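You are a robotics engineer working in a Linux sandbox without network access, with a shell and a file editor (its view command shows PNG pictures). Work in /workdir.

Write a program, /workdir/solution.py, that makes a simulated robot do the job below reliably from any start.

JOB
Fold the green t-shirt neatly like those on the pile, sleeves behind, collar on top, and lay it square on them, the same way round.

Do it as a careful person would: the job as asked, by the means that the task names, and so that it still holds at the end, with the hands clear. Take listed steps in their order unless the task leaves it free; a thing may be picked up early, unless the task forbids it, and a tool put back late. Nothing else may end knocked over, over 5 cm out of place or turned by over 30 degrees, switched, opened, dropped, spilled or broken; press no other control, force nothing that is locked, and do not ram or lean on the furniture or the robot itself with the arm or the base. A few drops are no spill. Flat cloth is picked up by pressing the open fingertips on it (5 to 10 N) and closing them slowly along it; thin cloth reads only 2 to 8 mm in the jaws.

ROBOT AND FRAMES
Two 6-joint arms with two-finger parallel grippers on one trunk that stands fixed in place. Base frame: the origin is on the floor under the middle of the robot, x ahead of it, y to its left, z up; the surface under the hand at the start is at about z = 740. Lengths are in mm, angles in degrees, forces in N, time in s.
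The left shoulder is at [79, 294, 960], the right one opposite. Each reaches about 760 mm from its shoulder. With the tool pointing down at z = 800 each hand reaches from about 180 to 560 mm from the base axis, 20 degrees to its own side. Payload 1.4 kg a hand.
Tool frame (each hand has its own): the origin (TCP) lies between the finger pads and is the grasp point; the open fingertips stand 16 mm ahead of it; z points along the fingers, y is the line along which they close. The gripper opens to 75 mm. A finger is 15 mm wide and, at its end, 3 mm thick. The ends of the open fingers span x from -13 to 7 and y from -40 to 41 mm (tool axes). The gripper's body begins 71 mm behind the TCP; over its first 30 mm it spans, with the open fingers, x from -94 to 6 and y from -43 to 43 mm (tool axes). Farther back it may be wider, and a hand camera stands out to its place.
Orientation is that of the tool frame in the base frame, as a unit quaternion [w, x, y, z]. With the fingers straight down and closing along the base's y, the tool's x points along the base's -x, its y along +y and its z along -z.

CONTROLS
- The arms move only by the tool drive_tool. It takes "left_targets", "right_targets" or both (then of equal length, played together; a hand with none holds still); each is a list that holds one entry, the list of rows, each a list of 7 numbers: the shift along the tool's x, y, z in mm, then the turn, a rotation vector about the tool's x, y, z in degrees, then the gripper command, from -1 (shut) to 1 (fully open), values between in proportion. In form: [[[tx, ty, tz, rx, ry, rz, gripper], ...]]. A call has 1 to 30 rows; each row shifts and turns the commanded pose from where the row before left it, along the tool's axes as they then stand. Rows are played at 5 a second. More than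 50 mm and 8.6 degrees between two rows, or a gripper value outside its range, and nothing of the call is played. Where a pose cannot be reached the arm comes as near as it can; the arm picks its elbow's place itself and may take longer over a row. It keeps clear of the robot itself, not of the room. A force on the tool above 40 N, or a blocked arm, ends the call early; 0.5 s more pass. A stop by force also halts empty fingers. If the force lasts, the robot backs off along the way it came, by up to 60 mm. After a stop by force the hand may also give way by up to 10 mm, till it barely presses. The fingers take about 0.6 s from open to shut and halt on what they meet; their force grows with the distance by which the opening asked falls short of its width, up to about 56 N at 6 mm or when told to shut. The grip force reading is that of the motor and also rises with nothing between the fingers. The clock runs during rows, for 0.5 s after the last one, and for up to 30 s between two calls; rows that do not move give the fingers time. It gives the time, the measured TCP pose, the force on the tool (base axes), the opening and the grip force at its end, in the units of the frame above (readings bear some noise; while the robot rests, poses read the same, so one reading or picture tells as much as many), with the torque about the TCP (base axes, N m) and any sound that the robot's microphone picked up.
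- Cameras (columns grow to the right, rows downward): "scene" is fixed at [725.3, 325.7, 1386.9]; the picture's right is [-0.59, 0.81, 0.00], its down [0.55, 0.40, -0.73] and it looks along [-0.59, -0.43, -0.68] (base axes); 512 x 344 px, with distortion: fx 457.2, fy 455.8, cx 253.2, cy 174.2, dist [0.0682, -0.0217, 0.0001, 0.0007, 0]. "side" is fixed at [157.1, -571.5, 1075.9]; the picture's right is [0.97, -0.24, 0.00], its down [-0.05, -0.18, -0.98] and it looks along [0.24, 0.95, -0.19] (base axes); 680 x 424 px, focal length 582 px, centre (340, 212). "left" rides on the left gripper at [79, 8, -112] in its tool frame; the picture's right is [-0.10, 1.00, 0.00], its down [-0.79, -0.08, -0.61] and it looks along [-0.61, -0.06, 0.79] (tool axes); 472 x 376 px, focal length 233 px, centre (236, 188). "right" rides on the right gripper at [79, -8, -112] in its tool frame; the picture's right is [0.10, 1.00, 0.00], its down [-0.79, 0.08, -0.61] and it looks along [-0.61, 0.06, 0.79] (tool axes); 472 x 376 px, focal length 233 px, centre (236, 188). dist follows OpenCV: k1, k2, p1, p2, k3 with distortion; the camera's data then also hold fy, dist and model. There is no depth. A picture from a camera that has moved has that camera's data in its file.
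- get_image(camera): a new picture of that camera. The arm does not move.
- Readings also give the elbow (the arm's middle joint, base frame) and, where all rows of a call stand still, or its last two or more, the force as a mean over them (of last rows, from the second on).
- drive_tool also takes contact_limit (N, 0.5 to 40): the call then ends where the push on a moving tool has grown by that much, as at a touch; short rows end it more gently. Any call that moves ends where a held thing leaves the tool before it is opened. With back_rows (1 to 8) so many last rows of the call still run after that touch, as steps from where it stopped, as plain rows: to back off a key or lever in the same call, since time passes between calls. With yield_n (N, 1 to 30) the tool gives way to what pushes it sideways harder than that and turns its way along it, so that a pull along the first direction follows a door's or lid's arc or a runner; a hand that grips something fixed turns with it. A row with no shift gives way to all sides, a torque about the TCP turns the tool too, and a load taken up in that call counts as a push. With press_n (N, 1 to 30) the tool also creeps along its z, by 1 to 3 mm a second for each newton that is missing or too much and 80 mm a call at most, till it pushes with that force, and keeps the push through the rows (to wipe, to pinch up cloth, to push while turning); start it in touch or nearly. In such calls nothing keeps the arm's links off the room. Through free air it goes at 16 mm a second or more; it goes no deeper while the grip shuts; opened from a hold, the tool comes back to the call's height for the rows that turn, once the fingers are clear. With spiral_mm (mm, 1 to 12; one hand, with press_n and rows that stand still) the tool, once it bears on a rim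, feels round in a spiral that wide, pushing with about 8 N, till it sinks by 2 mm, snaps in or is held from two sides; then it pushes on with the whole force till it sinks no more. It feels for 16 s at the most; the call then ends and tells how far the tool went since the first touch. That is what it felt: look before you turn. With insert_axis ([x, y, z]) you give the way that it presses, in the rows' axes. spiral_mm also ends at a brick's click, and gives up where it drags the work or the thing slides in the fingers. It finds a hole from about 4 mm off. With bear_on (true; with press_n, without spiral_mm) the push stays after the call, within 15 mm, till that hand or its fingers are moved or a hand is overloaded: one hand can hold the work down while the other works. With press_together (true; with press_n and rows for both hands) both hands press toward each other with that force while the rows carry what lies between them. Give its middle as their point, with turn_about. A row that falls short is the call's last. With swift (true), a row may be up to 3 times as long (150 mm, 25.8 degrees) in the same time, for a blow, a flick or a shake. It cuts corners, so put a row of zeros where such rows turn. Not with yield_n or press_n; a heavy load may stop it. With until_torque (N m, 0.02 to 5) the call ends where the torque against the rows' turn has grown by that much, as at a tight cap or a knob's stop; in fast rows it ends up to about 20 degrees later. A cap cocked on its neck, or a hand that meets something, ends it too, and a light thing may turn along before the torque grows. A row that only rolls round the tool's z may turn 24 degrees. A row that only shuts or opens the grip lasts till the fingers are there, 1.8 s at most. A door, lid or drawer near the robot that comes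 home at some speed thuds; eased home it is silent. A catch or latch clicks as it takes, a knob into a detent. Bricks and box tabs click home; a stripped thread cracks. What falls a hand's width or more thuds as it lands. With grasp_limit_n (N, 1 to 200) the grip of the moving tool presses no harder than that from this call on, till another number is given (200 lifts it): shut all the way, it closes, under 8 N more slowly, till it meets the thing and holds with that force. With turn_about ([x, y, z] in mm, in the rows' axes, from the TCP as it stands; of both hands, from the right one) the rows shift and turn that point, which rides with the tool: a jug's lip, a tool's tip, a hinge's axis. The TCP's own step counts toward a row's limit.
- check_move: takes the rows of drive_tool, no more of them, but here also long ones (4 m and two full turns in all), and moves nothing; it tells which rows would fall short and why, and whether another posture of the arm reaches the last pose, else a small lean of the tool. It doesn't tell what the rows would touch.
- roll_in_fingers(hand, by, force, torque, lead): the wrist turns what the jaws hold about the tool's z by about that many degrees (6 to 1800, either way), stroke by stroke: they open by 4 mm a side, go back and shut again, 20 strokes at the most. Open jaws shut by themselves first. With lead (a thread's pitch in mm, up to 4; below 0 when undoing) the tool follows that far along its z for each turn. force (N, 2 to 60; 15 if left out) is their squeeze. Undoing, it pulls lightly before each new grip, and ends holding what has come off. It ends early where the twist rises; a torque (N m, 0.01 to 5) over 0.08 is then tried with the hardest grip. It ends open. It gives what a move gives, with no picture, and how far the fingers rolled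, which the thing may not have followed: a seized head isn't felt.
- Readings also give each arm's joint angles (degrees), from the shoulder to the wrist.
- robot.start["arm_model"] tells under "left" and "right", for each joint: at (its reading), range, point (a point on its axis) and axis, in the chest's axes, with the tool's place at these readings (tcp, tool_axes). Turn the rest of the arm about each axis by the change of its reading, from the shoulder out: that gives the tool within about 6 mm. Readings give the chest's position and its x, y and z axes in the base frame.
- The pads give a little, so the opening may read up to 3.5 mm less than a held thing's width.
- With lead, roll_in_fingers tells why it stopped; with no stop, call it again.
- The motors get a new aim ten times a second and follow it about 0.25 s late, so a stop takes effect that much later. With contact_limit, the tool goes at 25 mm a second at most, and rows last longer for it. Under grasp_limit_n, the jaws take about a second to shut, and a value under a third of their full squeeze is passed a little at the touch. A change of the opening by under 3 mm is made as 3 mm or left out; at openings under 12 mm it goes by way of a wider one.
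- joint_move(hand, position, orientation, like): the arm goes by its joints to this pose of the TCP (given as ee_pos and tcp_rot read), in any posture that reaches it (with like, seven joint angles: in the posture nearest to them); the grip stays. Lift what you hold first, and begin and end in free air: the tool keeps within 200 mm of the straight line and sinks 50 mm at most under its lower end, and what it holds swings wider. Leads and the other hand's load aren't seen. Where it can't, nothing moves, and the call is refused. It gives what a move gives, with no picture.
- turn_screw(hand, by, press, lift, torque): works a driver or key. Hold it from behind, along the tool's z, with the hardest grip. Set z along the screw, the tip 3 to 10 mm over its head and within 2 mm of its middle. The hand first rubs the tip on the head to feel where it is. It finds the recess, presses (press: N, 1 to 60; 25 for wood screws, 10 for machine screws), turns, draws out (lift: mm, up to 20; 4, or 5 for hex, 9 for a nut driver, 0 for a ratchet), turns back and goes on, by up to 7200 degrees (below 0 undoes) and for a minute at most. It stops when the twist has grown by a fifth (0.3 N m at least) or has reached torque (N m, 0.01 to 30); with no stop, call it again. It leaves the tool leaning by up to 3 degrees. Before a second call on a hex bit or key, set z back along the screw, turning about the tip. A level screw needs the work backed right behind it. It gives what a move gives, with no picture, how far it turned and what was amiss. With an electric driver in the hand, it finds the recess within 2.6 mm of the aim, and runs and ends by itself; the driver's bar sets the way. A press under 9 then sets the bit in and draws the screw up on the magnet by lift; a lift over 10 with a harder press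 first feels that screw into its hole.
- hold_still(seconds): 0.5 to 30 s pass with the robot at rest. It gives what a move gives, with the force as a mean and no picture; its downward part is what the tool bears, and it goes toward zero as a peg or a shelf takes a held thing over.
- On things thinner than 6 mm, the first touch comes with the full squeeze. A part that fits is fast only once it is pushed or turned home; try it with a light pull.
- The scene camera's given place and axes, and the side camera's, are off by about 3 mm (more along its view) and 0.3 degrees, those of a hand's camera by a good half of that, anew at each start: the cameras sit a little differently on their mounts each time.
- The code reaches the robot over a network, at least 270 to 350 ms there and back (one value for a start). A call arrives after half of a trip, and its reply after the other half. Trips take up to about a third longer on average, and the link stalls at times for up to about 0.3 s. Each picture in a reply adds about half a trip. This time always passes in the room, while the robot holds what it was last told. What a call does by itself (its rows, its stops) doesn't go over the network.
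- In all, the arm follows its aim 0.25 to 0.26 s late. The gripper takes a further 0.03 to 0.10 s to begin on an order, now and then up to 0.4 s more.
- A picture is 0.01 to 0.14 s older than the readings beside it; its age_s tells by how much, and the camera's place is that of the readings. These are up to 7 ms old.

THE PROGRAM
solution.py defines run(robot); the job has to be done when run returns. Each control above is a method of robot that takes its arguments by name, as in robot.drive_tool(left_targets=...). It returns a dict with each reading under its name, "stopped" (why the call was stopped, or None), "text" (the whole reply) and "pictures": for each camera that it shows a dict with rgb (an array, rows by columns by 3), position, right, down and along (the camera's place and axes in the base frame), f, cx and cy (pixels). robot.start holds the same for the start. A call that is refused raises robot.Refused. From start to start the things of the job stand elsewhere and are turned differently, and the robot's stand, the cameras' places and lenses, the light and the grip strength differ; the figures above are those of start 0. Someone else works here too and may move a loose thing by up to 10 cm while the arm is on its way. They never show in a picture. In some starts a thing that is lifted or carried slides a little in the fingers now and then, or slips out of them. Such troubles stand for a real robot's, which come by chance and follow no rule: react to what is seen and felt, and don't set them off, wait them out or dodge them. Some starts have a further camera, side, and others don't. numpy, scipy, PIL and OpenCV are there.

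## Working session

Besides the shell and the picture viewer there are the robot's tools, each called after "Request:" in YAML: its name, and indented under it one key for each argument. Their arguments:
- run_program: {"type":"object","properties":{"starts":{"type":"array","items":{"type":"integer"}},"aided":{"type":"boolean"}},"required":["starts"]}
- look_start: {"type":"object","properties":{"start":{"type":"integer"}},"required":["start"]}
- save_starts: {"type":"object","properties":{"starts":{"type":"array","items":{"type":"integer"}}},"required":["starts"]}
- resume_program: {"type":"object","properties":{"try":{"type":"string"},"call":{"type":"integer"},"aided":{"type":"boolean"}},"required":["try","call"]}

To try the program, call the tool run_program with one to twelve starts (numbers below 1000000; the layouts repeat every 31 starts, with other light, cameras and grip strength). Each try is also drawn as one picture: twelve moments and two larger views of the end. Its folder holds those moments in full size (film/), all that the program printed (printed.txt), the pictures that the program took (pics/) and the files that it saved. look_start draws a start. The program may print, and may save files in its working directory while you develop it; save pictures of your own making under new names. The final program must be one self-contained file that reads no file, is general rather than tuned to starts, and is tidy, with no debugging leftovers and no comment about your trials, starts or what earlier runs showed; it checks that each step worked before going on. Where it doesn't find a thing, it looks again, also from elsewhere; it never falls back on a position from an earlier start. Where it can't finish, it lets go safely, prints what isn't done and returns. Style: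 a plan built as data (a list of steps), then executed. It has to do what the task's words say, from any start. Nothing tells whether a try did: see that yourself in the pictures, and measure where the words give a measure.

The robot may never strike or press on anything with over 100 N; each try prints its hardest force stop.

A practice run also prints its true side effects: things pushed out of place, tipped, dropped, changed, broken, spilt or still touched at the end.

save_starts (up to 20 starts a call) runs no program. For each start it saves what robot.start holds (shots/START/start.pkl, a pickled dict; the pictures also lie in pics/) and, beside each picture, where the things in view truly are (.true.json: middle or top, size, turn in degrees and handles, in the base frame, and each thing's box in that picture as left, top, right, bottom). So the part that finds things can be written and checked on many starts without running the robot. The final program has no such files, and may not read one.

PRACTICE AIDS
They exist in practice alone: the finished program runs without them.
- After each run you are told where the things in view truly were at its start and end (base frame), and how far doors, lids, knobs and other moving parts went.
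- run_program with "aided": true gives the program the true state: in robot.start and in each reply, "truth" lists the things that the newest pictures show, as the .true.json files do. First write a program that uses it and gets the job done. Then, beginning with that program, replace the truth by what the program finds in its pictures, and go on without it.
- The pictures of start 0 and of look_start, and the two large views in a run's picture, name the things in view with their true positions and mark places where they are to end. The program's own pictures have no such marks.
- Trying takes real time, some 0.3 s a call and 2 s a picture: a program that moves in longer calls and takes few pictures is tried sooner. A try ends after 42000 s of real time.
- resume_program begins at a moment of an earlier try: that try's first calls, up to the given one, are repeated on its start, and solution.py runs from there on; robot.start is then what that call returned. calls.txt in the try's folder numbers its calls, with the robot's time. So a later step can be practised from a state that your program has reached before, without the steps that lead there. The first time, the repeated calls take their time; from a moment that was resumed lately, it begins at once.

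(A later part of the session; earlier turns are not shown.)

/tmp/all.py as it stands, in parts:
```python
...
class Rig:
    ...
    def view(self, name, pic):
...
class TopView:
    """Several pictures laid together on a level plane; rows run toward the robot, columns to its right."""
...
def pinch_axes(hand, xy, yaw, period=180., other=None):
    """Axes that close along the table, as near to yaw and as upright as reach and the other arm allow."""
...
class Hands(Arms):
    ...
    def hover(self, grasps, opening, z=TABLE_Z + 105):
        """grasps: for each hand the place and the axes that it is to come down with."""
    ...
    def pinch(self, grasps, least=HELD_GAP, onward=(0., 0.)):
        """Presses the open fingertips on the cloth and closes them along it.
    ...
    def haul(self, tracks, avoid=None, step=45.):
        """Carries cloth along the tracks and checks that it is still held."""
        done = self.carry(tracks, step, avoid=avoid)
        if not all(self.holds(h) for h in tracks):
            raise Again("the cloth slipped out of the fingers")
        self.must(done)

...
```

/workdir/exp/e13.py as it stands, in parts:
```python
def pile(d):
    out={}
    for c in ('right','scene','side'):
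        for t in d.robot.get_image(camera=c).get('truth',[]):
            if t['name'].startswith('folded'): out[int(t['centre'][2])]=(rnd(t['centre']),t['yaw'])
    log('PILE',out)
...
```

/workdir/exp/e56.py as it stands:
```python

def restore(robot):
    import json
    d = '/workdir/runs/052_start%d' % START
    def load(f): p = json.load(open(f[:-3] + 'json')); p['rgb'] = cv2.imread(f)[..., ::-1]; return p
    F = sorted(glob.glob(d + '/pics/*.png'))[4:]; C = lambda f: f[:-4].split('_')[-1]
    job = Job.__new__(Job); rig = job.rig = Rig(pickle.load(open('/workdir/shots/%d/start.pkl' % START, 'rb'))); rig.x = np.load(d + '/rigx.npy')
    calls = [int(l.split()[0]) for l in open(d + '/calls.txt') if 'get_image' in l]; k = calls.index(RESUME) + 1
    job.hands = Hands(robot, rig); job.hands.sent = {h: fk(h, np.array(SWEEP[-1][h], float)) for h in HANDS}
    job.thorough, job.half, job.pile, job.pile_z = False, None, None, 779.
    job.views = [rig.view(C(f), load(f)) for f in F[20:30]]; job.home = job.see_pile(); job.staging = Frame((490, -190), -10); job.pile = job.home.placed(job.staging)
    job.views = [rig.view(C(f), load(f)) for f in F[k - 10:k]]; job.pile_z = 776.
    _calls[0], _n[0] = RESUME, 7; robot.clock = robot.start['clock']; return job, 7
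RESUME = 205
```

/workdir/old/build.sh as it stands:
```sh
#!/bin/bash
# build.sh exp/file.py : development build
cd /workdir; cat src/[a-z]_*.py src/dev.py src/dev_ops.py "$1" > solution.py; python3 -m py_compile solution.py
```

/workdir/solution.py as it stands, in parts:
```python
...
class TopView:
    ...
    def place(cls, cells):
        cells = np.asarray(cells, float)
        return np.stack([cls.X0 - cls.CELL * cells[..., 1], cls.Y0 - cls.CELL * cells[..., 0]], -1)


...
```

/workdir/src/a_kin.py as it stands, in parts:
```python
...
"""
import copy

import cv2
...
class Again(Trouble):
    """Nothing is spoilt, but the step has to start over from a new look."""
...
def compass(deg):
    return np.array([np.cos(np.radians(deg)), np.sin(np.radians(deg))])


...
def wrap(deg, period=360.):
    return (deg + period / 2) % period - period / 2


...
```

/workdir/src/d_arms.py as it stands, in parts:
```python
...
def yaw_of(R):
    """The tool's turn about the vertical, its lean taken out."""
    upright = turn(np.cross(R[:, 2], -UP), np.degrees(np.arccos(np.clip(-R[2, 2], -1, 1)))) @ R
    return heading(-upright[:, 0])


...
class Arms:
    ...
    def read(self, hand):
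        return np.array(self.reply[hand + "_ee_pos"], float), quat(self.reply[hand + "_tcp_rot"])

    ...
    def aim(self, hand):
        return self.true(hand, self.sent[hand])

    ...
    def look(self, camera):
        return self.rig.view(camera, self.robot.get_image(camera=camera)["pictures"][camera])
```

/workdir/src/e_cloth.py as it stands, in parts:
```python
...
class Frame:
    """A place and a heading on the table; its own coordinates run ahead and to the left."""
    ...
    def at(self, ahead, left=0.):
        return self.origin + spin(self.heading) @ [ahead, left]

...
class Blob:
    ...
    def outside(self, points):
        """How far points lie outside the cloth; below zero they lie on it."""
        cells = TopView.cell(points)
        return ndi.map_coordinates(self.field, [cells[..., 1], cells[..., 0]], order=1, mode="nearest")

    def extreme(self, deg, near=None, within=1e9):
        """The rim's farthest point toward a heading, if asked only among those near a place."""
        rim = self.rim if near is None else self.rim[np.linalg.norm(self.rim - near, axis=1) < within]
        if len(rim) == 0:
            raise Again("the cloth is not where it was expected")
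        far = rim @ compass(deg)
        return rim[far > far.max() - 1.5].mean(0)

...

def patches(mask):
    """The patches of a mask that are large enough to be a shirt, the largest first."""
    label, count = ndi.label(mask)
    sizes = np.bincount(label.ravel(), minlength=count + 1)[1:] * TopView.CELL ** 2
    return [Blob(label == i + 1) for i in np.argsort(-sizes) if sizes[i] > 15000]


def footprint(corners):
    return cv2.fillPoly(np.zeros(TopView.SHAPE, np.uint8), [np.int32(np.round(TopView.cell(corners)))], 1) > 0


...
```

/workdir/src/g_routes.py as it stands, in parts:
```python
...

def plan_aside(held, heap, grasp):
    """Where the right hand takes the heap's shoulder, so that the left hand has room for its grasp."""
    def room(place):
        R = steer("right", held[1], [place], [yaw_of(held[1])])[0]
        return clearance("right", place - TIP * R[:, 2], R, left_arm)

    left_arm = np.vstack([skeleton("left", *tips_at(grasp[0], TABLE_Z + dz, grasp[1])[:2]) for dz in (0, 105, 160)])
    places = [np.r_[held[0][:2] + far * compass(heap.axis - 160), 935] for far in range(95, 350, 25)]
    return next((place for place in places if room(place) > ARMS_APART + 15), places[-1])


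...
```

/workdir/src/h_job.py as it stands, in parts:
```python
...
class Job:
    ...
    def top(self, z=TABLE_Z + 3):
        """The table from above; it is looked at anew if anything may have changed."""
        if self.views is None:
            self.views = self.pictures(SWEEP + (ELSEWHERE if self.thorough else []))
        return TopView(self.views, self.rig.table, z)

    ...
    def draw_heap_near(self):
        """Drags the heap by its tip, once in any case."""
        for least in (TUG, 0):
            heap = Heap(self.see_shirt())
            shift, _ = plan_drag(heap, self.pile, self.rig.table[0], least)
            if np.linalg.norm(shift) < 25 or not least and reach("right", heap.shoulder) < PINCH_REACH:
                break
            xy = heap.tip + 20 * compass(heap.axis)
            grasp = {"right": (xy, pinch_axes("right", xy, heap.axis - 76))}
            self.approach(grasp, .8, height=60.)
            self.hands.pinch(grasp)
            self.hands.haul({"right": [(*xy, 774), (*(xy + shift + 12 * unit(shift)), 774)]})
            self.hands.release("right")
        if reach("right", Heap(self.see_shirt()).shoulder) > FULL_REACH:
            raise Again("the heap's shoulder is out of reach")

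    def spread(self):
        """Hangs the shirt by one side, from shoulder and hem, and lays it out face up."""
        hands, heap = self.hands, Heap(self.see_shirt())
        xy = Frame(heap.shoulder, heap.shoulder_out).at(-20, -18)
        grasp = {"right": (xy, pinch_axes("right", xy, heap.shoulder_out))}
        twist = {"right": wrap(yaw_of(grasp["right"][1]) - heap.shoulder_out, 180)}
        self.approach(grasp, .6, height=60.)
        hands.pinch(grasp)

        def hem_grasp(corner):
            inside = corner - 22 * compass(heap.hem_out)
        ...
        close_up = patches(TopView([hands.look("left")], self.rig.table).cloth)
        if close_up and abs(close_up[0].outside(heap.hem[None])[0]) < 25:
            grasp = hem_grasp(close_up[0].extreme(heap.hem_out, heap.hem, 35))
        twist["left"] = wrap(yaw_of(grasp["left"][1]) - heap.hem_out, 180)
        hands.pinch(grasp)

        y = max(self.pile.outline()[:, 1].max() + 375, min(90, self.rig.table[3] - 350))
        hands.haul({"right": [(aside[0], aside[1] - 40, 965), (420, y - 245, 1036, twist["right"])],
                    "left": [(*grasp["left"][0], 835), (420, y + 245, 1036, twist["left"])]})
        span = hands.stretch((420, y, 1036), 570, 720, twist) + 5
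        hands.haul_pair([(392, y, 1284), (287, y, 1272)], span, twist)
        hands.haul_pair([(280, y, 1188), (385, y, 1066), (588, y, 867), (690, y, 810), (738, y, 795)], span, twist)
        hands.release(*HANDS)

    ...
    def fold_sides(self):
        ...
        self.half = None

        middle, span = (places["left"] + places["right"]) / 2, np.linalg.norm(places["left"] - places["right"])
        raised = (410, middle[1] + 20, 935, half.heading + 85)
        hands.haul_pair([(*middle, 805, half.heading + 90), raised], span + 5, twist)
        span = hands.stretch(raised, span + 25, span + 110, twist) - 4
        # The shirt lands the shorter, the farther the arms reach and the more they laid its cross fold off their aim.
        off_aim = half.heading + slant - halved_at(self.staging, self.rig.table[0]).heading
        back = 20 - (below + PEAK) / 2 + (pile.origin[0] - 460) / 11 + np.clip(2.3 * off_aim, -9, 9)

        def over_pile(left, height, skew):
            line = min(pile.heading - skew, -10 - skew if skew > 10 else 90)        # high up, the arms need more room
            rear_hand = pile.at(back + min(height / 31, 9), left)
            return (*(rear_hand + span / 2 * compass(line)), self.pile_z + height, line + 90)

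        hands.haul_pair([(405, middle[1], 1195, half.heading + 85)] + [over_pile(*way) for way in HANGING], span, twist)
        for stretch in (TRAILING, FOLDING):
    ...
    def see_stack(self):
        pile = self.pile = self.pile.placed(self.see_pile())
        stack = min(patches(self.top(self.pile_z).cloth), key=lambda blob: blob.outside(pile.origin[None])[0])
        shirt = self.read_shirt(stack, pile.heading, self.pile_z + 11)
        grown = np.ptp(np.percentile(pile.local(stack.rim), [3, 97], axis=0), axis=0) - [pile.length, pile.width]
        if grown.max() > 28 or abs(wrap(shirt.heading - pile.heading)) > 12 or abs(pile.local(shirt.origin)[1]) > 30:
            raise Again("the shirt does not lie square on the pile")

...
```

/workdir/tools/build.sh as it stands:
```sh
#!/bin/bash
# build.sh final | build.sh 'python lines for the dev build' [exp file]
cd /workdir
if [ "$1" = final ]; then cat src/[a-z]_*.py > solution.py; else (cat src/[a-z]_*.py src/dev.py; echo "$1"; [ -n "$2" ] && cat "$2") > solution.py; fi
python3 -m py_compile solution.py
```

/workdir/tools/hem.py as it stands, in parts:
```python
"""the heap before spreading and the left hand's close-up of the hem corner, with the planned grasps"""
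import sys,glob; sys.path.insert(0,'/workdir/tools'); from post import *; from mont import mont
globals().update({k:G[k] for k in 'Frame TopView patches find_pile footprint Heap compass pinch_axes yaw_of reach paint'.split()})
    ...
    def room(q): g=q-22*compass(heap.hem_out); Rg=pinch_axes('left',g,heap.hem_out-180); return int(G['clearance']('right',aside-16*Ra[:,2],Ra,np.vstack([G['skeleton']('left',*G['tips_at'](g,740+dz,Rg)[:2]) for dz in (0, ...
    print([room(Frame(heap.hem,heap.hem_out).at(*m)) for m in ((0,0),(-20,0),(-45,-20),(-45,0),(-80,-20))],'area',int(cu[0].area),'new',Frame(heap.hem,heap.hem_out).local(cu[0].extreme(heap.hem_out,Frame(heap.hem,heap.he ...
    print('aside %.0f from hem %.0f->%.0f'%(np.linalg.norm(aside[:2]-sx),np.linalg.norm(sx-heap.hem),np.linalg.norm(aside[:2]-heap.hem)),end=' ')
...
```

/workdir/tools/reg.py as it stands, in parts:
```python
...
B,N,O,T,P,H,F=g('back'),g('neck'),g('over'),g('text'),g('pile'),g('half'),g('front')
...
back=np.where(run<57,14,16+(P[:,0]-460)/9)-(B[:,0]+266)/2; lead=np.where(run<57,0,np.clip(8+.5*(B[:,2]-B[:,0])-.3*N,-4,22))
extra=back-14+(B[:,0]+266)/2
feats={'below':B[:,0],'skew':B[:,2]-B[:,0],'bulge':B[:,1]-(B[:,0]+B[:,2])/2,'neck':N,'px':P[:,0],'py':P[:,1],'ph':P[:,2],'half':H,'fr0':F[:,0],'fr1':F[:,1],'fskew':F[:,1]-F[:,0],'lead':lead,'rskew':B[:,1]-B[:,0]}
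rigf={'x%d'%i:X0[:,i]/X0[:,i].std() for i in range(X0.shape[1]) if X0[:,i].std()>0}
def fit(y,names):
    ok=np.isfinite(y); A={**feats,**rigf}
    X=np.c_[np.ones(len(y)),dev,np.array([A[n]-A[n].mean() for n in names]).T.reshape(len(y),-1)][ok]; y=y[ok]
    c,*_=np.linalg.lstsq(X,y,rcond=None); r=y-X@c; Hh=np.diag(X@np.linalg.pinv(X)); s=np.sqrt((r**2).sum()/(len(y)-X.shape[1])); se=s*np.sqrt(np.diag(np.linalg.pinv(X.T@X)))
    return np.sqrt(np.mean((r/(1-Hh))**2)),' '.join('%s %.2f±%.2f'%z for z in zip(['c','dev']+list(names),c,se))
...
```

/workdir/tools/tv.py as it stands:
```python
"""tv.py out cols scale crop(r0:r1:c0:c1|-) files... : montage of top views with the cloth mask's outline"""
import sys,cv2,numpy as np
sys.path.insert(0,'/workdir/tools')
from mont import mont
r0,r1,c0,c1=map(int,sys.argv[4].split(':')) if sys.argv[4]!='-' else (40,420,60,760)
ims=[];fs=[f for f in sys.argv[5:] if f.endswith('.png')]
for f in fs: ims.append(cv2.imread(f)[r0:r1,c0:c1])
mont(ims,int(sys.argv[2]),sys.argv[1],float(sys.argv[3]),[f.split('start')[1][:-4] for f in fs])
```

```bash
cd /workdir && cat > /tmp/ed.py <<'E'
import sys; sys.path.insert(0,'tools'); from sub import sub
sub('src/h_job.py',
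('''    def spread(self):
''','''    def pinch_hem(self, heap):
        """The hem's corner may have been dragged along, so the left hand follows it by eye before it pinches.
        Returns the grasp."""
        corner = heap.hem
        for _ in range(5):
            self.hands.hover({"left": hem_grasp(heap, corner)}, .3)
            close_up = patches(TopView([self.hands.look("left")], self.rig.table).cloth, 3000)
            expected, corner = corner, Frame(corner, heap.hem_out).at(-30, -25)
            if close_up and abs(close_up[0].outside(corner[None])[0]) < 55:
                corner = close_up[0].extreme(heap.hem_out, corner, 65)
            if np.linalg.norm(corner - expected) < 25:
                grasp = hem_grasp(heap, corner)
                with contextlib.suppress(Again):
                    self.hands.pinch({"left": grasp})
                    return grasp
        raise Again("the hem's corner was not caught")

    def spread(self):
'''),
('''        hands.pinch(grasp)

        def hem_grasp(corner):
            inside = corner - 22 * compass(heap.hem_out)
            return {"left": (inside, pinch_axes("left", inside, heap.hem_out - 180))}

        grasp = hem_grasp(heap.hem)
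        aside = plan_aside(hands.aim("right"), heap, grasp["left"])
        hands.haul({"right": [(*xy, 816), aside]})
        hands.hover(grasp, .3)
        close_up = patches(TopView([hands.look("left")], self.rig.table).cloth)
        if close_up and abs(close_up[0].outside(heap.hem[None])[0]) < 25:
            grasp = hem_grasp(close_up[0].extreme(heap.hem_out, heap.hem, 35))
        twist["left"] = wrap(yaw_of(grasp["left"][1]) - heap.hem_out, 180)
        hands.pinch(grasp)
''','''        hands.pinch(grasp)
        aside = plan_aside(hands.aim("right"), heap, hem_grasp(heap, heap.hem))
        hands.haul({"right": [(*xy, 816), aside]})
        hem, axes = self.pinch_hem(heap)
        twist["left"] = wrap(yaw_of(axes) - heap.hem_out, 180)
'''),
('''[(*grasp["left"][0], 835),''','''[(*hem, 835),'''),
('back = 20 - (below','back = 18 - (below'))
sub('src/g_routes.py',('''def plan_aside(''','''def hem_grasp(heap, corner):
    inside = corner - 22 * compass(heap.hem_out)
    return inside, pinch_axes("left", inside, heap.hem_out - 180)


def plan_aside('''))
sub('src/e_cloth.py',('def patches(mask):','def patches(mask, least=15000):'),('if sizes[i] > 15000]','if sizes[i] > least]'),('The patches of a mask that are large enough to be a shirt, the largest first.','The patches of a mask that have some least area, the largest first.'))
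sub('src/a_kin.py',('import copy\n','import contextlib\nimport copy\n'))
E
python3 /tmp/ed.py; tools/build.sh ''; python3 tools/dry.py 24 20 2>&1 | tail -30; python3 - <<'E'
import sys; sys.path.insert(0,'/workdir/tools'); from sub import sub
sub('tools/reg.py',("extra=back-14","S=B[:,2]-B[:,0]; back=np.where(run<58,back,np.where(run==58,20,18)-(B[:,0]+266)/2+(P[:,0]-460)/11+np.clip(2.3*(H+np.clip(S/4.64,-5,5)+21),-9,9)); lead=np.where(run<58,lead,9); dA=np.where(run<58,0,-.1*N+.39*S+2)\nextra=back-14"),("'lead':lead,","'lead':lead,'dA':dA,'slant':H+S/4.64,"))
E
cat > /tmp/r2.py <<'E'
import sys; sys.path.insert(0,'tools'); from reg import *
for n,y in [('rearL',O[:,0]+extra+.85*dA),('rearM',O[:,1]+extra+.47*dA),('rearR',O[:,2]+extra),('frontL',O[:,3]-extra-.88*dA),('peakL',O[:,4]-extra-.7*dA),('peakR',O[:,5]-extra),('frontR',O[:,6]-extra),('text',T[:,0]-extra-.47*dA)]:
    print(n,'%.1f %s'%fit(y,['skew','half','neck','px','lead','below']))
E
python3 /tmp/r2.py
```

```text
24 sim 103 awake 29 cpu 2 ['spread:c87 NEAR 150'] Not done: spread the shirt out (the cloth is not where it was expected).
spread Again the hem's corner was not caught; spread Again the cloth is not where it was expected; spread Again the cloth is not where it was expected
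20 sim 104 awake 29 cpu 2 [] Not done: spread the shirt out (the cloth is not where it was expected).
spread Again the hem's corner was not caught; spread Again the cloth is not where it was expected; spread Again the cloth is not where it was expected
rearL 9.2 c 14.09±1.54 dev -4.61±3.16 skew 1.40±0.22 half 3.11±1.03 neck -0.35±0.18 px 0.05±0.05 lead -0.77±0.35 below 0.51±0.30
rearM 6.2 c 6.51±1.03 dev -9.83±2.12 skew 0.93±0.15 half 2.91±0.69 neck -0.20±0.12 px 0.08±0.03 lead -0.41±0.23 below 0.39±0.20
rearR 4.8 c 4.93±0.78 dev -11.64±1.60 skew 0.52±0.11 half 3.17±0.52 neck -0.06±0.09 px 0.06±0.02 lead -0.42±0.18 below 0.16±0.15
frontL 8.5 c 7.04±1.41 dev -17.31±2.89 skew -0.67±0.20 half -3.27±0.94 neck 0.18±0.16 px -0.09±0.04 lead 0.83±0.32 below 0.31±0.27
peakL 7.6 c 1.51±1.28 dev -16.99±2.63 skew -0.42±0.18 half -2.29±0.86 neck 0.09±0.15 px -0.06±0.04 lead 0.63±0.29 below 0.16±0.25
peakR 6.1 c 3.87±1.02 dev -19.16±2.09 skew -0.42±0.15 half -2.79±0.68 neck 0.01±0.12 px -0.10±0.03 lead 0.03±0.23 below 0.22±0.20
frontR 6.6 c 2.93±1.11 dev -14.24±2.29 skew -0.31±0.16 half -1.76±0.75 neck 0.02±0.13 px -0.09±0.04 lead 0.28±0.25 below -0.21±0.22
text 6.0 c -85.35±1.02 dev 0.29±2.09 skew -0.55±0.15 half -3.47±0.68 neck 0.15±0.12 px -0.03±0.03 lead 0.51±0.23 below 0.31±0.20
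```

```bash
cd /workdir && cat > /tmp/ed.py <<'E'
import sys; sys.path.insert(0,'tools'); from sub import sub
sub('src/h_job.py',
('''            expected, corner = corner, Frame(corner, heap.hem_out).at(-30, -25)
            if close_up and abs(close_up[0].outside(corner[None])[0]) < 55:
                corner = close_up[0].extreme(heap.hem_out, corner, 65)
            if np.linalg.norm(corner - expected) < 25:
''','''            gone = np.clip(close_up[0].outside(corner[None])[0], 0, 70) if close_up else 70
            expected, corner = corner, Frame(corner, heap.hem_out).at(-gone, -gone / 3)
            if gone < 70:
                corner = close_up[0].extreme(heap.hem_out, corner, 35 + gone / 2)
            if np.linalg.norm(corner - expected) < 30:
'''))
sub('tools/hem.py',("cu[0].extreme(heap.hem_out,Frame(heap.hem,heap.hem_out).at(-30,-25),65)","cu[0].extreme(heap.hem_out,Frame(heap.hem,heap.hem_out).at(-o,-o/3),35+o/2)"))
E
python3 /tmp/ed.py; tools/build.sh ''; python3 tools/dry.py 24 20 2>&1 | tail -30;  python3 tools/hem.py v/c.png runs/058_start{830,782,800} runs/057_start795 runs/052_start783 | cut -c1-130; tools/build.sh final; awk 'length>120' solution.py; cp solution.py old/final059.py; python3 -c "
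print({l:[k for k in range(806,930) if k%31==l] for l in (24,20,8,29,28,7,15,13,2,16,1)})"
```

```text
24 sim 103 awake 29 cpu 2 ['spread:c81 NEAR 139', 'spread:c83 NEAR 142', 'spread:c87 NEAR 142', 'spread:c88 NEAR 142'] Not done: spread the shirt out (the cloth is not where it was expected).
spread Again the hem's corner was not caught; spread Again the cloth is not where it was expected; spread Again the cloth is not where it was expected
20 sim 104 awake 29 cpu 2 ['spread:c87 NEAR 150', 'spread:c88 NEAR 150'] Not done: spread the shirt out (the cloth is not where it was expected).
spread Again the hem's corner was not caught; spread Again the cloth is not where it was expected; spread Again the cloth is not where it was expected
[190, 190, 199, 182, 186] area 21240 new [-45. -16.] aside 273 from hem 242->377 058 830 axis 112 hem [252.  24.] outside 45 moved
[198, 202, 217, 201, 203] area 17336 new [-13.  -5.] aside 271 from hem 239->365 058 782 axis 97 hem [225. -22.] outside 12 moved 
[197, 178, 161, 154, 129] area 34208 new [-9. -2.] aside 173 from hem 247->301 058 800 axis 70 hem [323.  50.] outside 8 moved [ 8
[190, 191, 205, 186, 199] area 22336 new [-40. -15.] aside 297 from hem 239->393 057 795 axis 122 hem [258. -24.] outside 40 moved
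[204, 205, 219, 200, 214] area 21108 new [-20. -15.] aside 346 from hem 236->425 052 783 axis 111 hem [250. -58.] outside 22 moved
{24: [830, 861, 892, 923], 20: [826, 857, 888, 919], 8: [814, 845, 876, 907], 29: [835, 866, 897, 928], 28: [834, 865, 896, 927], 7: [813, 844, 875, 906], 15: [821, 852, 883, 914], 13: [819, 850, 881, 912], 2: [808, 839, 870, 901], 16: [822, 853, 884, 915], 1: [807, 838, 869, 900]}
```

```bash
cd /workdir && python3 - <<'E'
import cv2,glob,numpy as np
ims=[]
for k in (801,802,803,800):
    im=cv2.imread('runs/058_start%d/film.png'%k)[600:,700:1220]; cv2.putText(im,str(k),(8,390),0,.7,(0,255,255),2); ims.append(im)
F=sorted(glob.glob('runs/058_start801/pics/*_right.png'))[-6:]
for f in F[:2]: ims.append(cv2.resize(cv2.imread(f),(520,400),interpolation=cv2.INTER_CUBIC))
cv2.imwrite('v/c.png',np.vstack([np.hstack(ims[:3]),np.hstack(ims[3:])]))
E
```

```text
(no output)
```

View /workdir/v/c.png

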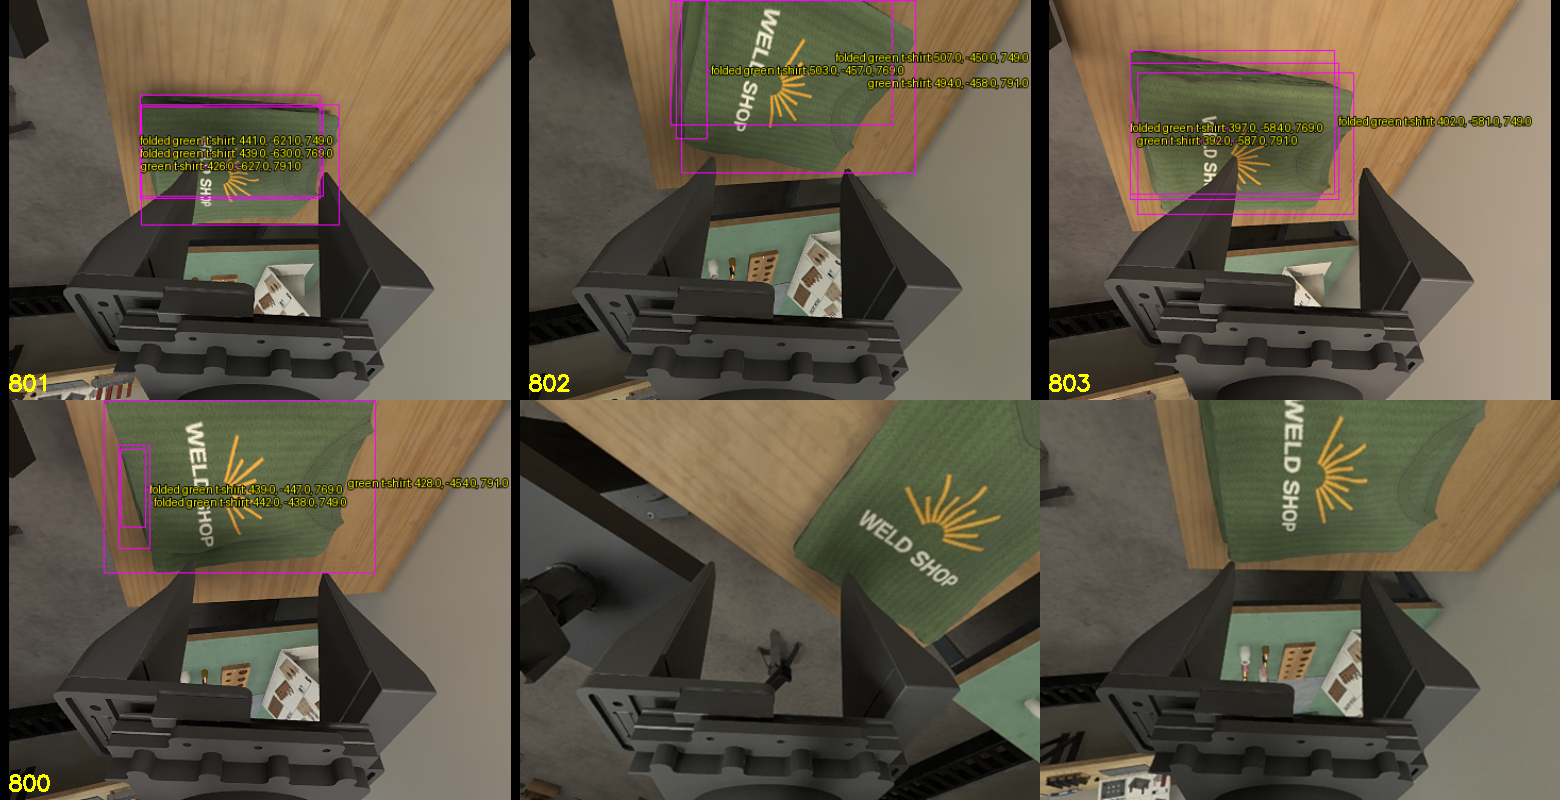

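```bash
cd /workdir && cat > /tmp/ed.py <<'E'
import sys; sys.path.insert(0,'tools'); from sub import sub
sub('src/h_job.py',
('''            close_up = patches(TopView([self.hands.look("left")], self.rig.table).cloth, 3000)
            gone = np.clip(close_up[0].outside(corner[None])[0], 0, 70) if close_up else 70
''','''            close_up = patch_near(TopView([self.hands.look("left")], self.rig.table).cloth, corner)
            gone = np.clip(close_up.outside(corner[None])[0], 0, 70) if close_up else 70
'''),('close_up[0].extreme','close_up.extreme'),
('min(patches(self.top(self.pile_z).cloth), key=lambda blob: blob.outside(pile.origin[None])[0])','patch_near(self.top(self.pile_z).cloth, pile.origin)'))
sub('src/e_cloth.py',('''def footprint(''','''def patch_near(mask, place):
    """The patch of a mask that lies nearest to a place; None if there is none."""
    return min(patches(mask, 3000), key=lambda blob: blob.outside(place[None])[0], default=None)


def footprint('''))
E
python3 /tmp/ed.py; tools/build.sh ''; python3 tools/dry.py 24 20 8 2>&1 | tail -30; tools/build.sh final; awk 'length>120' solution.py; cp solution.py old/final059.py
```

```text
24 sim 350 awake 117 cpu 9 [] staging [450, -210] -10.0;  ; ;  home [-21, -7] 2
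20 sim 377 awake 103 cpu 9 [] staging [460, -200] -10.0;  ; ;  home [-17, 3] 5
8 sim 380 awake 119 cpu 9 [] staging [460, -190] -10.0;  ; ;  home [-34, -16] 2
```

Request:
save_starts:
  starts: [830]

```text
shots/830: start.pkl, pics/000_scene.true.json, pics/000_right.true.json, pics/000_left.true.json, pics/000_side.true.json
```

```bash
cd /workdir && python3 - <<'E'
s=open('exp/e56.py').read().replace('052_start','058_start')
a=s.index('    job.views = [rig.view(C(f), load(f)) for f in F[20:30]]')
s=s[:a]+'''    job.views = [rig.view(C(f), load(f)) for f in F[k - 10:k]]
    _calls[0], _n[0] = RESUME, 2; robot.clock = robot.start['clock']; return job, 3
RESUME = 70
'''
open('exp/e59.py','w').write(s.replace("F = sorted(glob.glob(d + '/pics/*.png'))[4:]","F = [f for f in sorted(glob.glob(d + '/pics/*.png')) if '/000_' not in f]"))
E
tools/build.sh 'LAST = 4; SNAP = False' exp/e59.py; ls runs/058_start830/rigx.npy
```

```text
runs/058_start830/rigx.npy
```

Request:
resume_program:
  try: "058_start830"
  call: 70

```text
start 830: the program ran to its end; ended at 133 s after 33 calls; force stops 0; side effects: none; picture: runs/060_start830/film.png
truly, at the start (base frame, mm): green t-shirt middle [347.0, 154.0, 761.0], its own corners (two of the hem, then the upper outer ends) [[214.0, 213.0, 741.0], [365.0, 170.0, 745.0], [219.0, 135.0, 744.0], [255.0, 311.0, 741.0]], the middle of its top edge [429.0, 240.0, 741.0], 24% lying open
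truly, at the end (base frame, mm): green t-shirt middle [556.0, 116.0, 747.0], its own corners (two of the hem, then the upper outer ends) [[776.0, 474.0, 742.0], [355.0, 461.0, 742.0], [303.0, -80.0, 741.0], [653.0, -54.0, 741.0]], the middle of its top edge [565.0, -113.0, 742.0], 77% lying open
Traceback (most recent call last):
  File "solution.py", line 1679, in run
    if job.home: note('home', rnd(job.pile.origin - job.home.origin), round(job.pile.heading - job.home.heading))
       ^^^^^^^^
AttributeError: 'Job' object has no attribute 'home'

span 533
```

```bash
cd /workdir && cut -c1-190 runs/060_start830/log.txt | head -40; tools/build.sh final; cmp solution.py old/final059.py; python3 tools/tv.py v/c.png 1 1.3 40:400:60:760 runs/060_start830/top*
```

```text
== spread
pile [428, -393] -18 L344 W280 neck5 fill0.97
heap [[504, -228], [442, 193], [252, 24]] 112 reach 624 area 92356
c71 79s r2 n2     
c72 82s r2 n9      | r [441, 154, 862] l35 e[-3, -5, 4] F[-11, -12, -1] g59.8
c74 84s r7 n3      | r [449, 160, 781] l30 e[5, 0, 12] F[-4, -6, 2] g59.8
c75 87s r37 n11      | r [446, 170, 765] l32 e[6, 10, 20] F[1, 0, 4] g5.2
pinched [('right', [448, 167], 60, [3, 11], 5.2)]
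c76 90s r41 n10      | r [612, -39, 949] l40 e[-2, 6, 2] F[-2, 0, -1] g4.4
c77 93s r25 n7      | l [282, 26, 868] l3 e[7, 1, 7] F[3, -2, 1] g49.0
c79 95s r14 n1      | l [323, 49, 862] l0 e[-3, 3, 1] F[-2, 2, 0] g49.0
c81 97s r18 n3      | l [330, 43, 774] l0 e[6, -2, 5] F[1, -1, 2] g49.0
c82 100s r38 n11      | l [326, 35, 762] l3 e[7, -12, 16] F[-1, 2, 7] g5.3
pinched [('left', [324, 45], 2, [2, -11], 5.3)]
c83 104s r45 n14      | l [412, 410, 1052] l16 e[-4, -2, 0] F[-8, -3, -7] g4.9 | r [415, -77, 1046] l32 e[4, 3, -3] F[6, 3, 1] g4.3
c84 105s r14 n2      | l [411, 434, 1044] l22 e[-3, -19, -7] F[3, -2, 2] g5.2 | r [414, -103, 1048] l33 e[2, 17, -2] F[4, 6, 2] g4.4
# span 533
c85 108s r31 n11      | l [274, 429, 1278] l64 e[2, -6, -1] F[2, -1, 5] g5.0 | r [275, -93, 1277] l65 e[3, 12, -2] F[1, 4, 6] g4.3
c86 114s r47 n20      | l [718, 431, 802] l54 e[-6, -6, -2] F[-16, -4, 2] g5.0 | r [719, -91, 802] l55 e[-5, 11, -2] F[-6, 0, 0] g4.3
c87 116s r15 n5      | l [721, 433, 859] l55 e[-4, -3, -15] F[-1, -1, -3] g30.0 | r [726, -102, 868] l55 e[2, 0, -6] F[-8, -3, -1] g30.4
c88 118s r2 n10      | r [295, -463, 1039] l11 e[2, 0, 1] F[3, -3, 2] g75.0
c90 121s r1 n4     
c92 124s r2 n7      | l [442, 93, 1111] l28 e[1, -1, 0] F[8, -1, 6] g75.0 | r [369, -522, 1091] l28 e[-1, -2, -6] F[-1, 0, -1] g75.0
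c95 126s r1 n3     
c98 129s r1 n3     
c101 132s r1 n3     
pile [428, -393] -18 L343 W279 neck7 fill0.97
shirt [569, 53] -88.9 n3 neck 10 sides [245.0, 182.0] back [403.0, 403.0, 404.0] front [216.0, 226.0, 181.0, 178.0, 169.0]
CHECKPOINT 4 call 103 wall 507
Traceback (most recent call last):
  File "solution.py", line 1679, in run
    if job.home: note('home', rnd(job.pile.origin - job.home.origin), round(job.pile.heading - job.home.heading))
       ^^^^^^^^
AttributeError: 'Job' object has no attribute 'home'

wall 507
```

View /workdir/v/c.png

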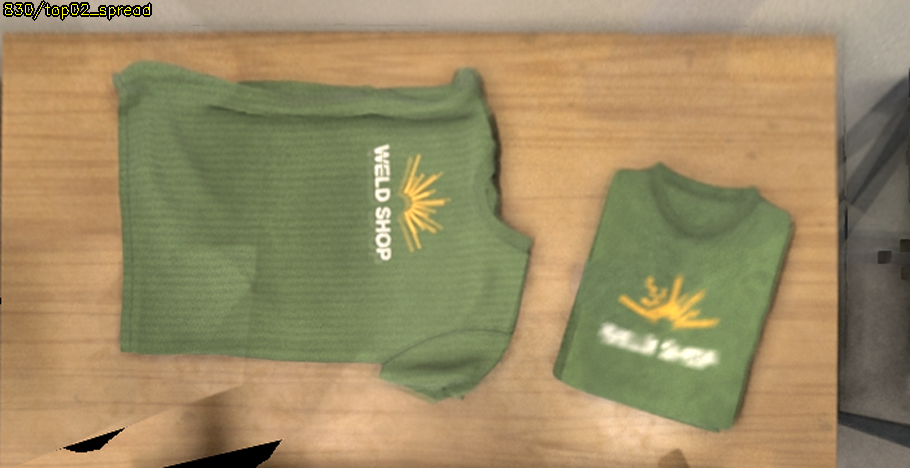

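Request:
run_program:
  starts: [861,892,826,857,814,835,834,852,819,839,807,806]

```text
start 861: the program ran to its end; ended at 434 s after 326 calls; force stops 0; side effects: none; picture: runs/061_start861/film.png
truly, at the start (base frame, mm): green t-shirt middle [347.0, 154.0, 761.0], its own corners (two of the hem, then the upper outer ends) [[214.0, 213.0, 741.0], [365.0, 170.0, 745.0], [219.0, 135.0, 744.0], [255.0, 311.0, 741.0]], the middle of its top edge [429.0, 240.0, 741.0], 24% lying open; folded green t-shirt middle [443.0, -401.0, 769.0], turned -106.0 degrees; folded green t-shirt middle [446.0, -391.0, 749.0], turned -108.0 degrees
truly, at the end (base frame, mm): green t-shirt middle [418.0, -382.0, 791.0], its own corners (two of the hem, then the upper outer ends) [[551.0, -434.0, 781.0], [524.0, -529.0, 786.0], [486.0, -358.0, 788.0], [410.0, -450.0, 780.0]], the middle of its top edge [579.0, -444.0, 785.0], 27% lying open; folded green t-shirt middle [443.0, -391.0, 769.0], turned -112.0 degrees; folded green t-shirt middle [445.0, -381.0, 749.0], turned -114.0 degrees
The shirt is folded and lies on the pile.

start 892: the program ran to its end; ended at 430 s after 300 calls; force stops 0; side effects: none; picture: runs/061_start892/film.png
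truly, at the start (base frame, mm): green t-shirt middle [347.0, 154.0, 761.0], its own corners (two of the hem, then the upper outer ends) [[214.0, 213.0, 741.0], [365.0, 170.0, 745.0], [219.0, 135.0, 744.0], [255.0, 311.0, 741.0]], the middle of its top edge [429.0, 240.0, 741.0], 24% lying open; folded green t-shirt middle [443.0, -401.0, 769.0], turned -106.0 degrees; folded green t-shirt middle [446.0, -391.0, 749.0], turned -108.0 degrees
truly, at the end (base frame, mm): green t-shirt middle [421.0, -383.0, 790.0], its own corners (two of the hem, then the upper outer ends) [[537.0, -426.0, 786.0], [556.0, -507.0, 781.0], [480.0, -358.0, 797.0], [449.0, -433.0, 780.0]], the middle of its top edge [597.0, -429.0, 785.0], 28% lying open; folded green t-shirt middle [430.0, -385.0, 769.0], turned -106.0 degrees; folded green t-shirt middle [432.0, -377.0, 749.0], turned -108.0 degrees
The shirt is folded and lies on the pile.

start 826: the program ran to its end; ended at 437 s after 330 calls; force stops 0; side effects: none; picture: runs/061_start826/film.png
truly, at the start (base frame, mm): green t-shirt middle [355.0, 61.0, 761.0], its own corners (two of the hem, then the upper outer ends) [[212.0, 91.0, 741.0], [369.0, 81.0, 745.0], [233.0, 16.0, 744.0], [232.0, 195.0, 741.0]], the middle of its top edge [417.0, 163.0, 741.0], 24% lying open
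truly, at the end (base frame, mm): green t-shirt middle [441.0, -499.0, 791.0], its own corners (two of the hem, then the upper outer ends) [[584.0, -496.0, 782.0], [551.0, -607.0, 792.0], [485.0, -444.0, 789.0], [492.0, -541.0, 785.0]], the middle of its top edge [613.0, -503.0, 782.0], 27% lying open; folded green t-shirt middle [463.0, -493.0, 769.0], turned -93.0 degrees; folded green t-shirt middle [467.0, -493.0, 749.0], turned -95.0 degrees
The shirt is folded and lies on the pile.

start 857: the program ran to its end; ended at 475 s after 332 calls; force stops 0; side effects: none; picture: runs/061_start857/film.png
truly, at the start (base frame, mm): green t-shirt middle [355.0, 61.0, 761.0], its own corners (two of the hem, then the upper outer ends) [[212.0, 91.0, 741.0], [369.0, 81.0, 745.0], [233.0, 16.0, 744.0], [232.0, 195.0, 741.0]], the middle of its top edge [417.0, 163.0, 741.0], 24% lying open; folded green t-shirt middle [462.0, -502.0, 769.0], turned -92.0 degrees; folded green t-shirt middle [467.0, -502.0, 749.0], turned -95.0 degrees
truly, at the end (base frame, mm): green t-shirt middle [418.0, -510.0, 792.0], its own corners (two of the hem, then the upper outer ends) [[550.0, -490.0, 782.0], [539.0, -589.0, 791.0], [461.0, -468.0, 795.0], [478.0, -539.0, 780.0]], the middle of its top edge [602.0, -501.0, 781.0], 29% lying open; folded green t-shirt middle [447.0, -506.0, 769.0], turned -86.0 degrees; folded green t-shirt middle [449.0, -496.0, 749.0], turned -88.0 degrees
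The shirt is folded and lies on the pile.

start 814: the program ran to its end; ended at 492 s after 353 calls; force stops 0; side effects: none; picture: runs/061_start814/film.png
truly, at the start (base frame, mm): green t-shirt middle [389.0, -13.0, 761.0], its own corners (two of the hem, then the upper outer ends) [[249.0, 29.0, 741.0], [405.0, 5.0, 745.0], [264.0, -48.0, 744.0], [279.0, 131.0, 741.0]], the middle of its top edge [460.0, 82.0, 741.0], 24% lying open; folded green t-shirt middle [472.0, -517.0, 769.0], turned -72.0 degrees; folded green t-shirt middle [472.0, -514.0, 749.0], turned -74.0 degrees
truly, at the end (base frame, mm): green t-shirt middle [419.0, -528.0, 791.0], its own corners (two of the hem, then the upper outer ends) [[550.0, -473.0, 780.0], [561.0, -540.0, 781.0], [445.0, -465.0, 788.0], [484.0, -548.0, 780.0]], the middle of its top edge [590.0, -467.0, 781.0], 28% lying open; folded green t-shirt middle [437.0, -520.0, 769.0], turned -70.0 degrees; folded green t-shirt middle [435.0, -521.0, 749.0], turned -72.0 degrees
The shirt is folded and lies on the pile.

start 835: the program ran to its end; ended at 433 s after 328 calls; force stops 0; side effects: none; picture: runs/061_start835/film.png
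truly, at the start (base frame, mm): green t-shirt middle [414.0, 71.0, 761.0], its own corners (two of the hem, then the upper outer ends) [[271.0, 101.0, 741.0], [428.0, 91.0, 745.0], [292.0, 26.0, 744.0], [291.0, 205.0, 741.0]], the middle of its top edge [476.0, 173.0, 741.0], 24% lying open; folded green t-shirt middle [434.0, -437.0, 769.0], turned -100.0 degrees; folded green t-shirt middle [438.0, -434.0, 749.0], turned -102.0 degrees
truly, at the end (base frame, mm): green t-shirt middle [424.0, -421.0, 792.0], its own corners (two of the hem, then the upper outer ends) [[559.0, -445.0, 780.0], [552.0, -503.0, 781.0], [477.0, -382.0, 789.0], [472.0, -458.0, 780.0]], the middle of its top edge [596.0, -458.0, 781.0], 28% lying open; folded green t-shirt middle [442.0, -424.0, 769.0], turned -103.0 degrees; folded green t-shirt middle [445.0, -418.0, 749.0], turned -105.0 degrees
The shirt is folded and lies on the pile.

start 834: the program ran to its end; ended at 524 s after 380 calls; force stops 0; side effects: none; picture: runs/061_start834/film.png
truly, at the start (base frame, mm): green t-shirt middle [438.0, -93.0, 761.0], its own corners (two of the hem, then the upper outer ends) [[300.0, -47.0, 741.0], [455.0, -76.0, 745.0], [312.0, -125.0, 744.0], [332.0, 54.0, 741.0]], the middle of its top edge [511.0, 1.0, 741.0], 24% lying open; folded green t-shirt middle [426.0, -602.0, 769.0], turned -92.0 degrees; folded green t-shirt middle [431.0, -602.0, 749.0], turned -94.0 degrees
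truly, at the end (base frame, mm): green t-shirt middle [396.0, -600.0, 791.0], its own corners (two of the hem, then the upper outer ends) [[531.0, -577.0, 789.0], [509.0, -668.0, 790.0], [447.0, -554.0, 788.0], [464.0, -634.0, 780.0]], the middle of its top edge [582.0, -592.0, 781.0], 29% lying open; folded green t-shirt middle [412.0, -596.0, 769.0], turned -88.0 degrees; folded green t-shirt middle [417.0, -594.0, 749.0], turned -91.0 degrees
The shirt is folded and lies on the pile.

start 852: the program ran to its end; ended at 425 s after 300 calls; force stops 0; side effects: none; picture: runs/061_start852/film.png
truly, at the start (base frame, mm): green t-shirt middle [364.0, 48.0, 761.0], its own corners (two of the hem, then the upper outer ends) [[223.0, 83.0, 741.0], [380.0, 66.0, 745.0], [241.0, 7.0, 744.0], [247.0, 186.0, 741.0]], the middle of its top edge [430.0, 147.0, 741.0], 24% lying open; folded green t-shirt middle [477.0, -406.0, 769.0], turned -78.0 degrees; folded green t-shirt middle [479.0, -395.0, 749.0], turned -81.0 degrees
truly, at the end (base frame, mm): green t-shirt middle [466.0, -421.0, 791.0], its own corners (two of the hem, then the upper outer ends) [[602.0, -410.0, 787.0], [618.0, -463.0, 781.0], [492.0, -349.0, 789.0], [522.0, -466.0, 780.0]], the middle of its top edge [647.0, -412.0, 783.0], 28% lying open; folded green t-shirt middle [489.0, -409.0, 769.0], turned -84.0 degrees; folded green t-shirt middle [491.0, -396.0, 749.0], turned -87.0 degrees
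The shirt is folded and lies on the pile.

start 819: the program ran to its end; ended at 432 s after 327 calls; force stops 0; side effects: none; picture: runs/061_start819/film.png
truly, at the start (base frame, mm): green t-shirt middle [369.0, 40.0, 761.0], its own corners (two of the hem, then the upper outer ends) [[240.0, 108.0, 741.0], [388.0, 55.0, 745.0], [240.0, 30.0, 744.0], [287.0, 202.0, 741.0]], the middle of its top edge [456.0, 121.0, 741.0], 24% lying open; folded green t-shirt middle [508.0, -455.0, 769.0], turned -76.0 degrees; folded green t-shirt middle [509.0, -447.0, 749.0], turned -78.0 degrees
truly, at the end (base frame, mm): green t-shirt middle [469.0, -464.0, 792.0], its own corners (two of the hem, then the upper outer ends) [[585.0, -437.0, 790.0], [601.0, -509.0, 792.0], [493.0, -404.0, 796.0], [518.0, -508.0, 780.0]], the middle of its top edge [652.0, -429.0, 781.0], 29% lying open; folded green t-shirt middle [486.0, -455.0, 769.0], turned -76.0 degrees; folded green t-shirt middle [486.0, -448.0, 749.0], turned -78.0 degrees
The shirt is folded and lies on the pile.

start 839: the program ran to its end; ended at 523 s after 401 calls; force stops 0; side effects: none; picture: runs/061_start839/film.png
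truly, at the start (base frame, mm): green t-shirt middle [455.0, 87.0, 761.0], its own corners (two of the hem, then the upper outer ends) [[319.0, 140.0, 741.0], [473.0, 104.0, 745.0], [328.0, 62.0, 744.0], [356.0, 239.0, 741.0]], the middle of its top edge [533.0, 177.0, 741.0], 24% lying open; folded green t-shirt middle [462.0, -370.0, 769.0], turned -96.0 degrees; folded green t-shirt middle [466.0, -371.0, 749.0], turned -99.0 degrees
truly, at the end (base frame, mm): green t-shirt middle [445.0, -365.0, 791.0], its own corners (two of the hem, then the upper outer ends) [[582.0, -383.0, 783.0], [560.0, -453.0, 781.0], [490.0, -327.0, 788.0], [492.0, -424.0, 780.0]], the middle of its top edge [624.0, -396.0, 781.0], 29% lying open; folded green t-shirt middle [462.0, -371.0, 769.0], turned -99.0 degrees; folded green t-shirt middle [466.0, -371.0, 749.0], turned -100.0 degrees
The shirt is folded and lies on the pile.

start 807: the program ran to its end; ended at 516 s after 384 calls; force stops 0; side effects: none; picture: runs/061_start807/film.png
truly, at the start (base frame, mm): green t-shirt middle [406.0, 56.0, 761.0], its own corners (two of the hem, then the upper outer ends) [[277.0, 124.0, 741.0], [425.0, 71.0, 745.0], [277.0, 46.0, 744.0], [325.0, 219.0, 741.0]], the middle of its top edge [493.0, 137.0, 741.0], 24% lying open
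truly, at the end (base frame, mm): green t-shirt middle [388.0, -490.0, 791.0], its own corners (two of the hem, then the upper outer ends) [[516.0, -460.0, 781.0], [526.0, -518.0, 781.0], [426.0, -435.0, 788.0], [431.0, -519.0, 780.0]], the middle of its top edge [570.0, -483.0, 781.0], 29% lying open; folded green t-shirt middle [417.0, -488.0, 769.0], turned -87.0 degrees; folded green t-shirt middle [419.0, -480.0, 749.0], turned -88.0 degrees
The shirt is folded and lies on the pile.

start 806: the program ran to its end; ended at 442 s after 327 calls; force stops 0; side effects: none; picture: runs/061_start806/film.png
truly, at the start (base frame, mm): green t-shirt middle [424.0, 78.0, 761.0], its own corners (two of the hem, then the upper outer ends) [[334.0, 194.0, 741.0], [448.0, 84.0, 745.0], [302.0, 122.0, 744.0], [417.0, 260.0, 741.0]], the middle of its top edge [537.0, 116.0, 741.0], 24% lying open; folded green t-shirt middle [508.0, -434.0, 769.0], turned -84.0 degrees; folded green t-shirt middle [511.0, -424.0, 749.0], turned -86.0 degrees
truly, at the end (base frame, mm): green t-shirt middle [483.0, -425.0, 791.0], its own corners (two of the hem, then the upper outer ends) [[618.0, -408.0, 789.0], [606.0, -469.0, 785.0], [531.0, -373.0, 788.0], [522.0, -465.0, 780.0]], the middle of its top edge [666.0, -418.0, 781.0], 29% lying open; folded green t-shirt middle [510.0, -422.0, 769.0], turned -88.0 degrees; folded green t-shirt middle [514.0, -414.0, 749.0], turned -90.0 degrees
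The shirt is folded and lies on the pile.
```

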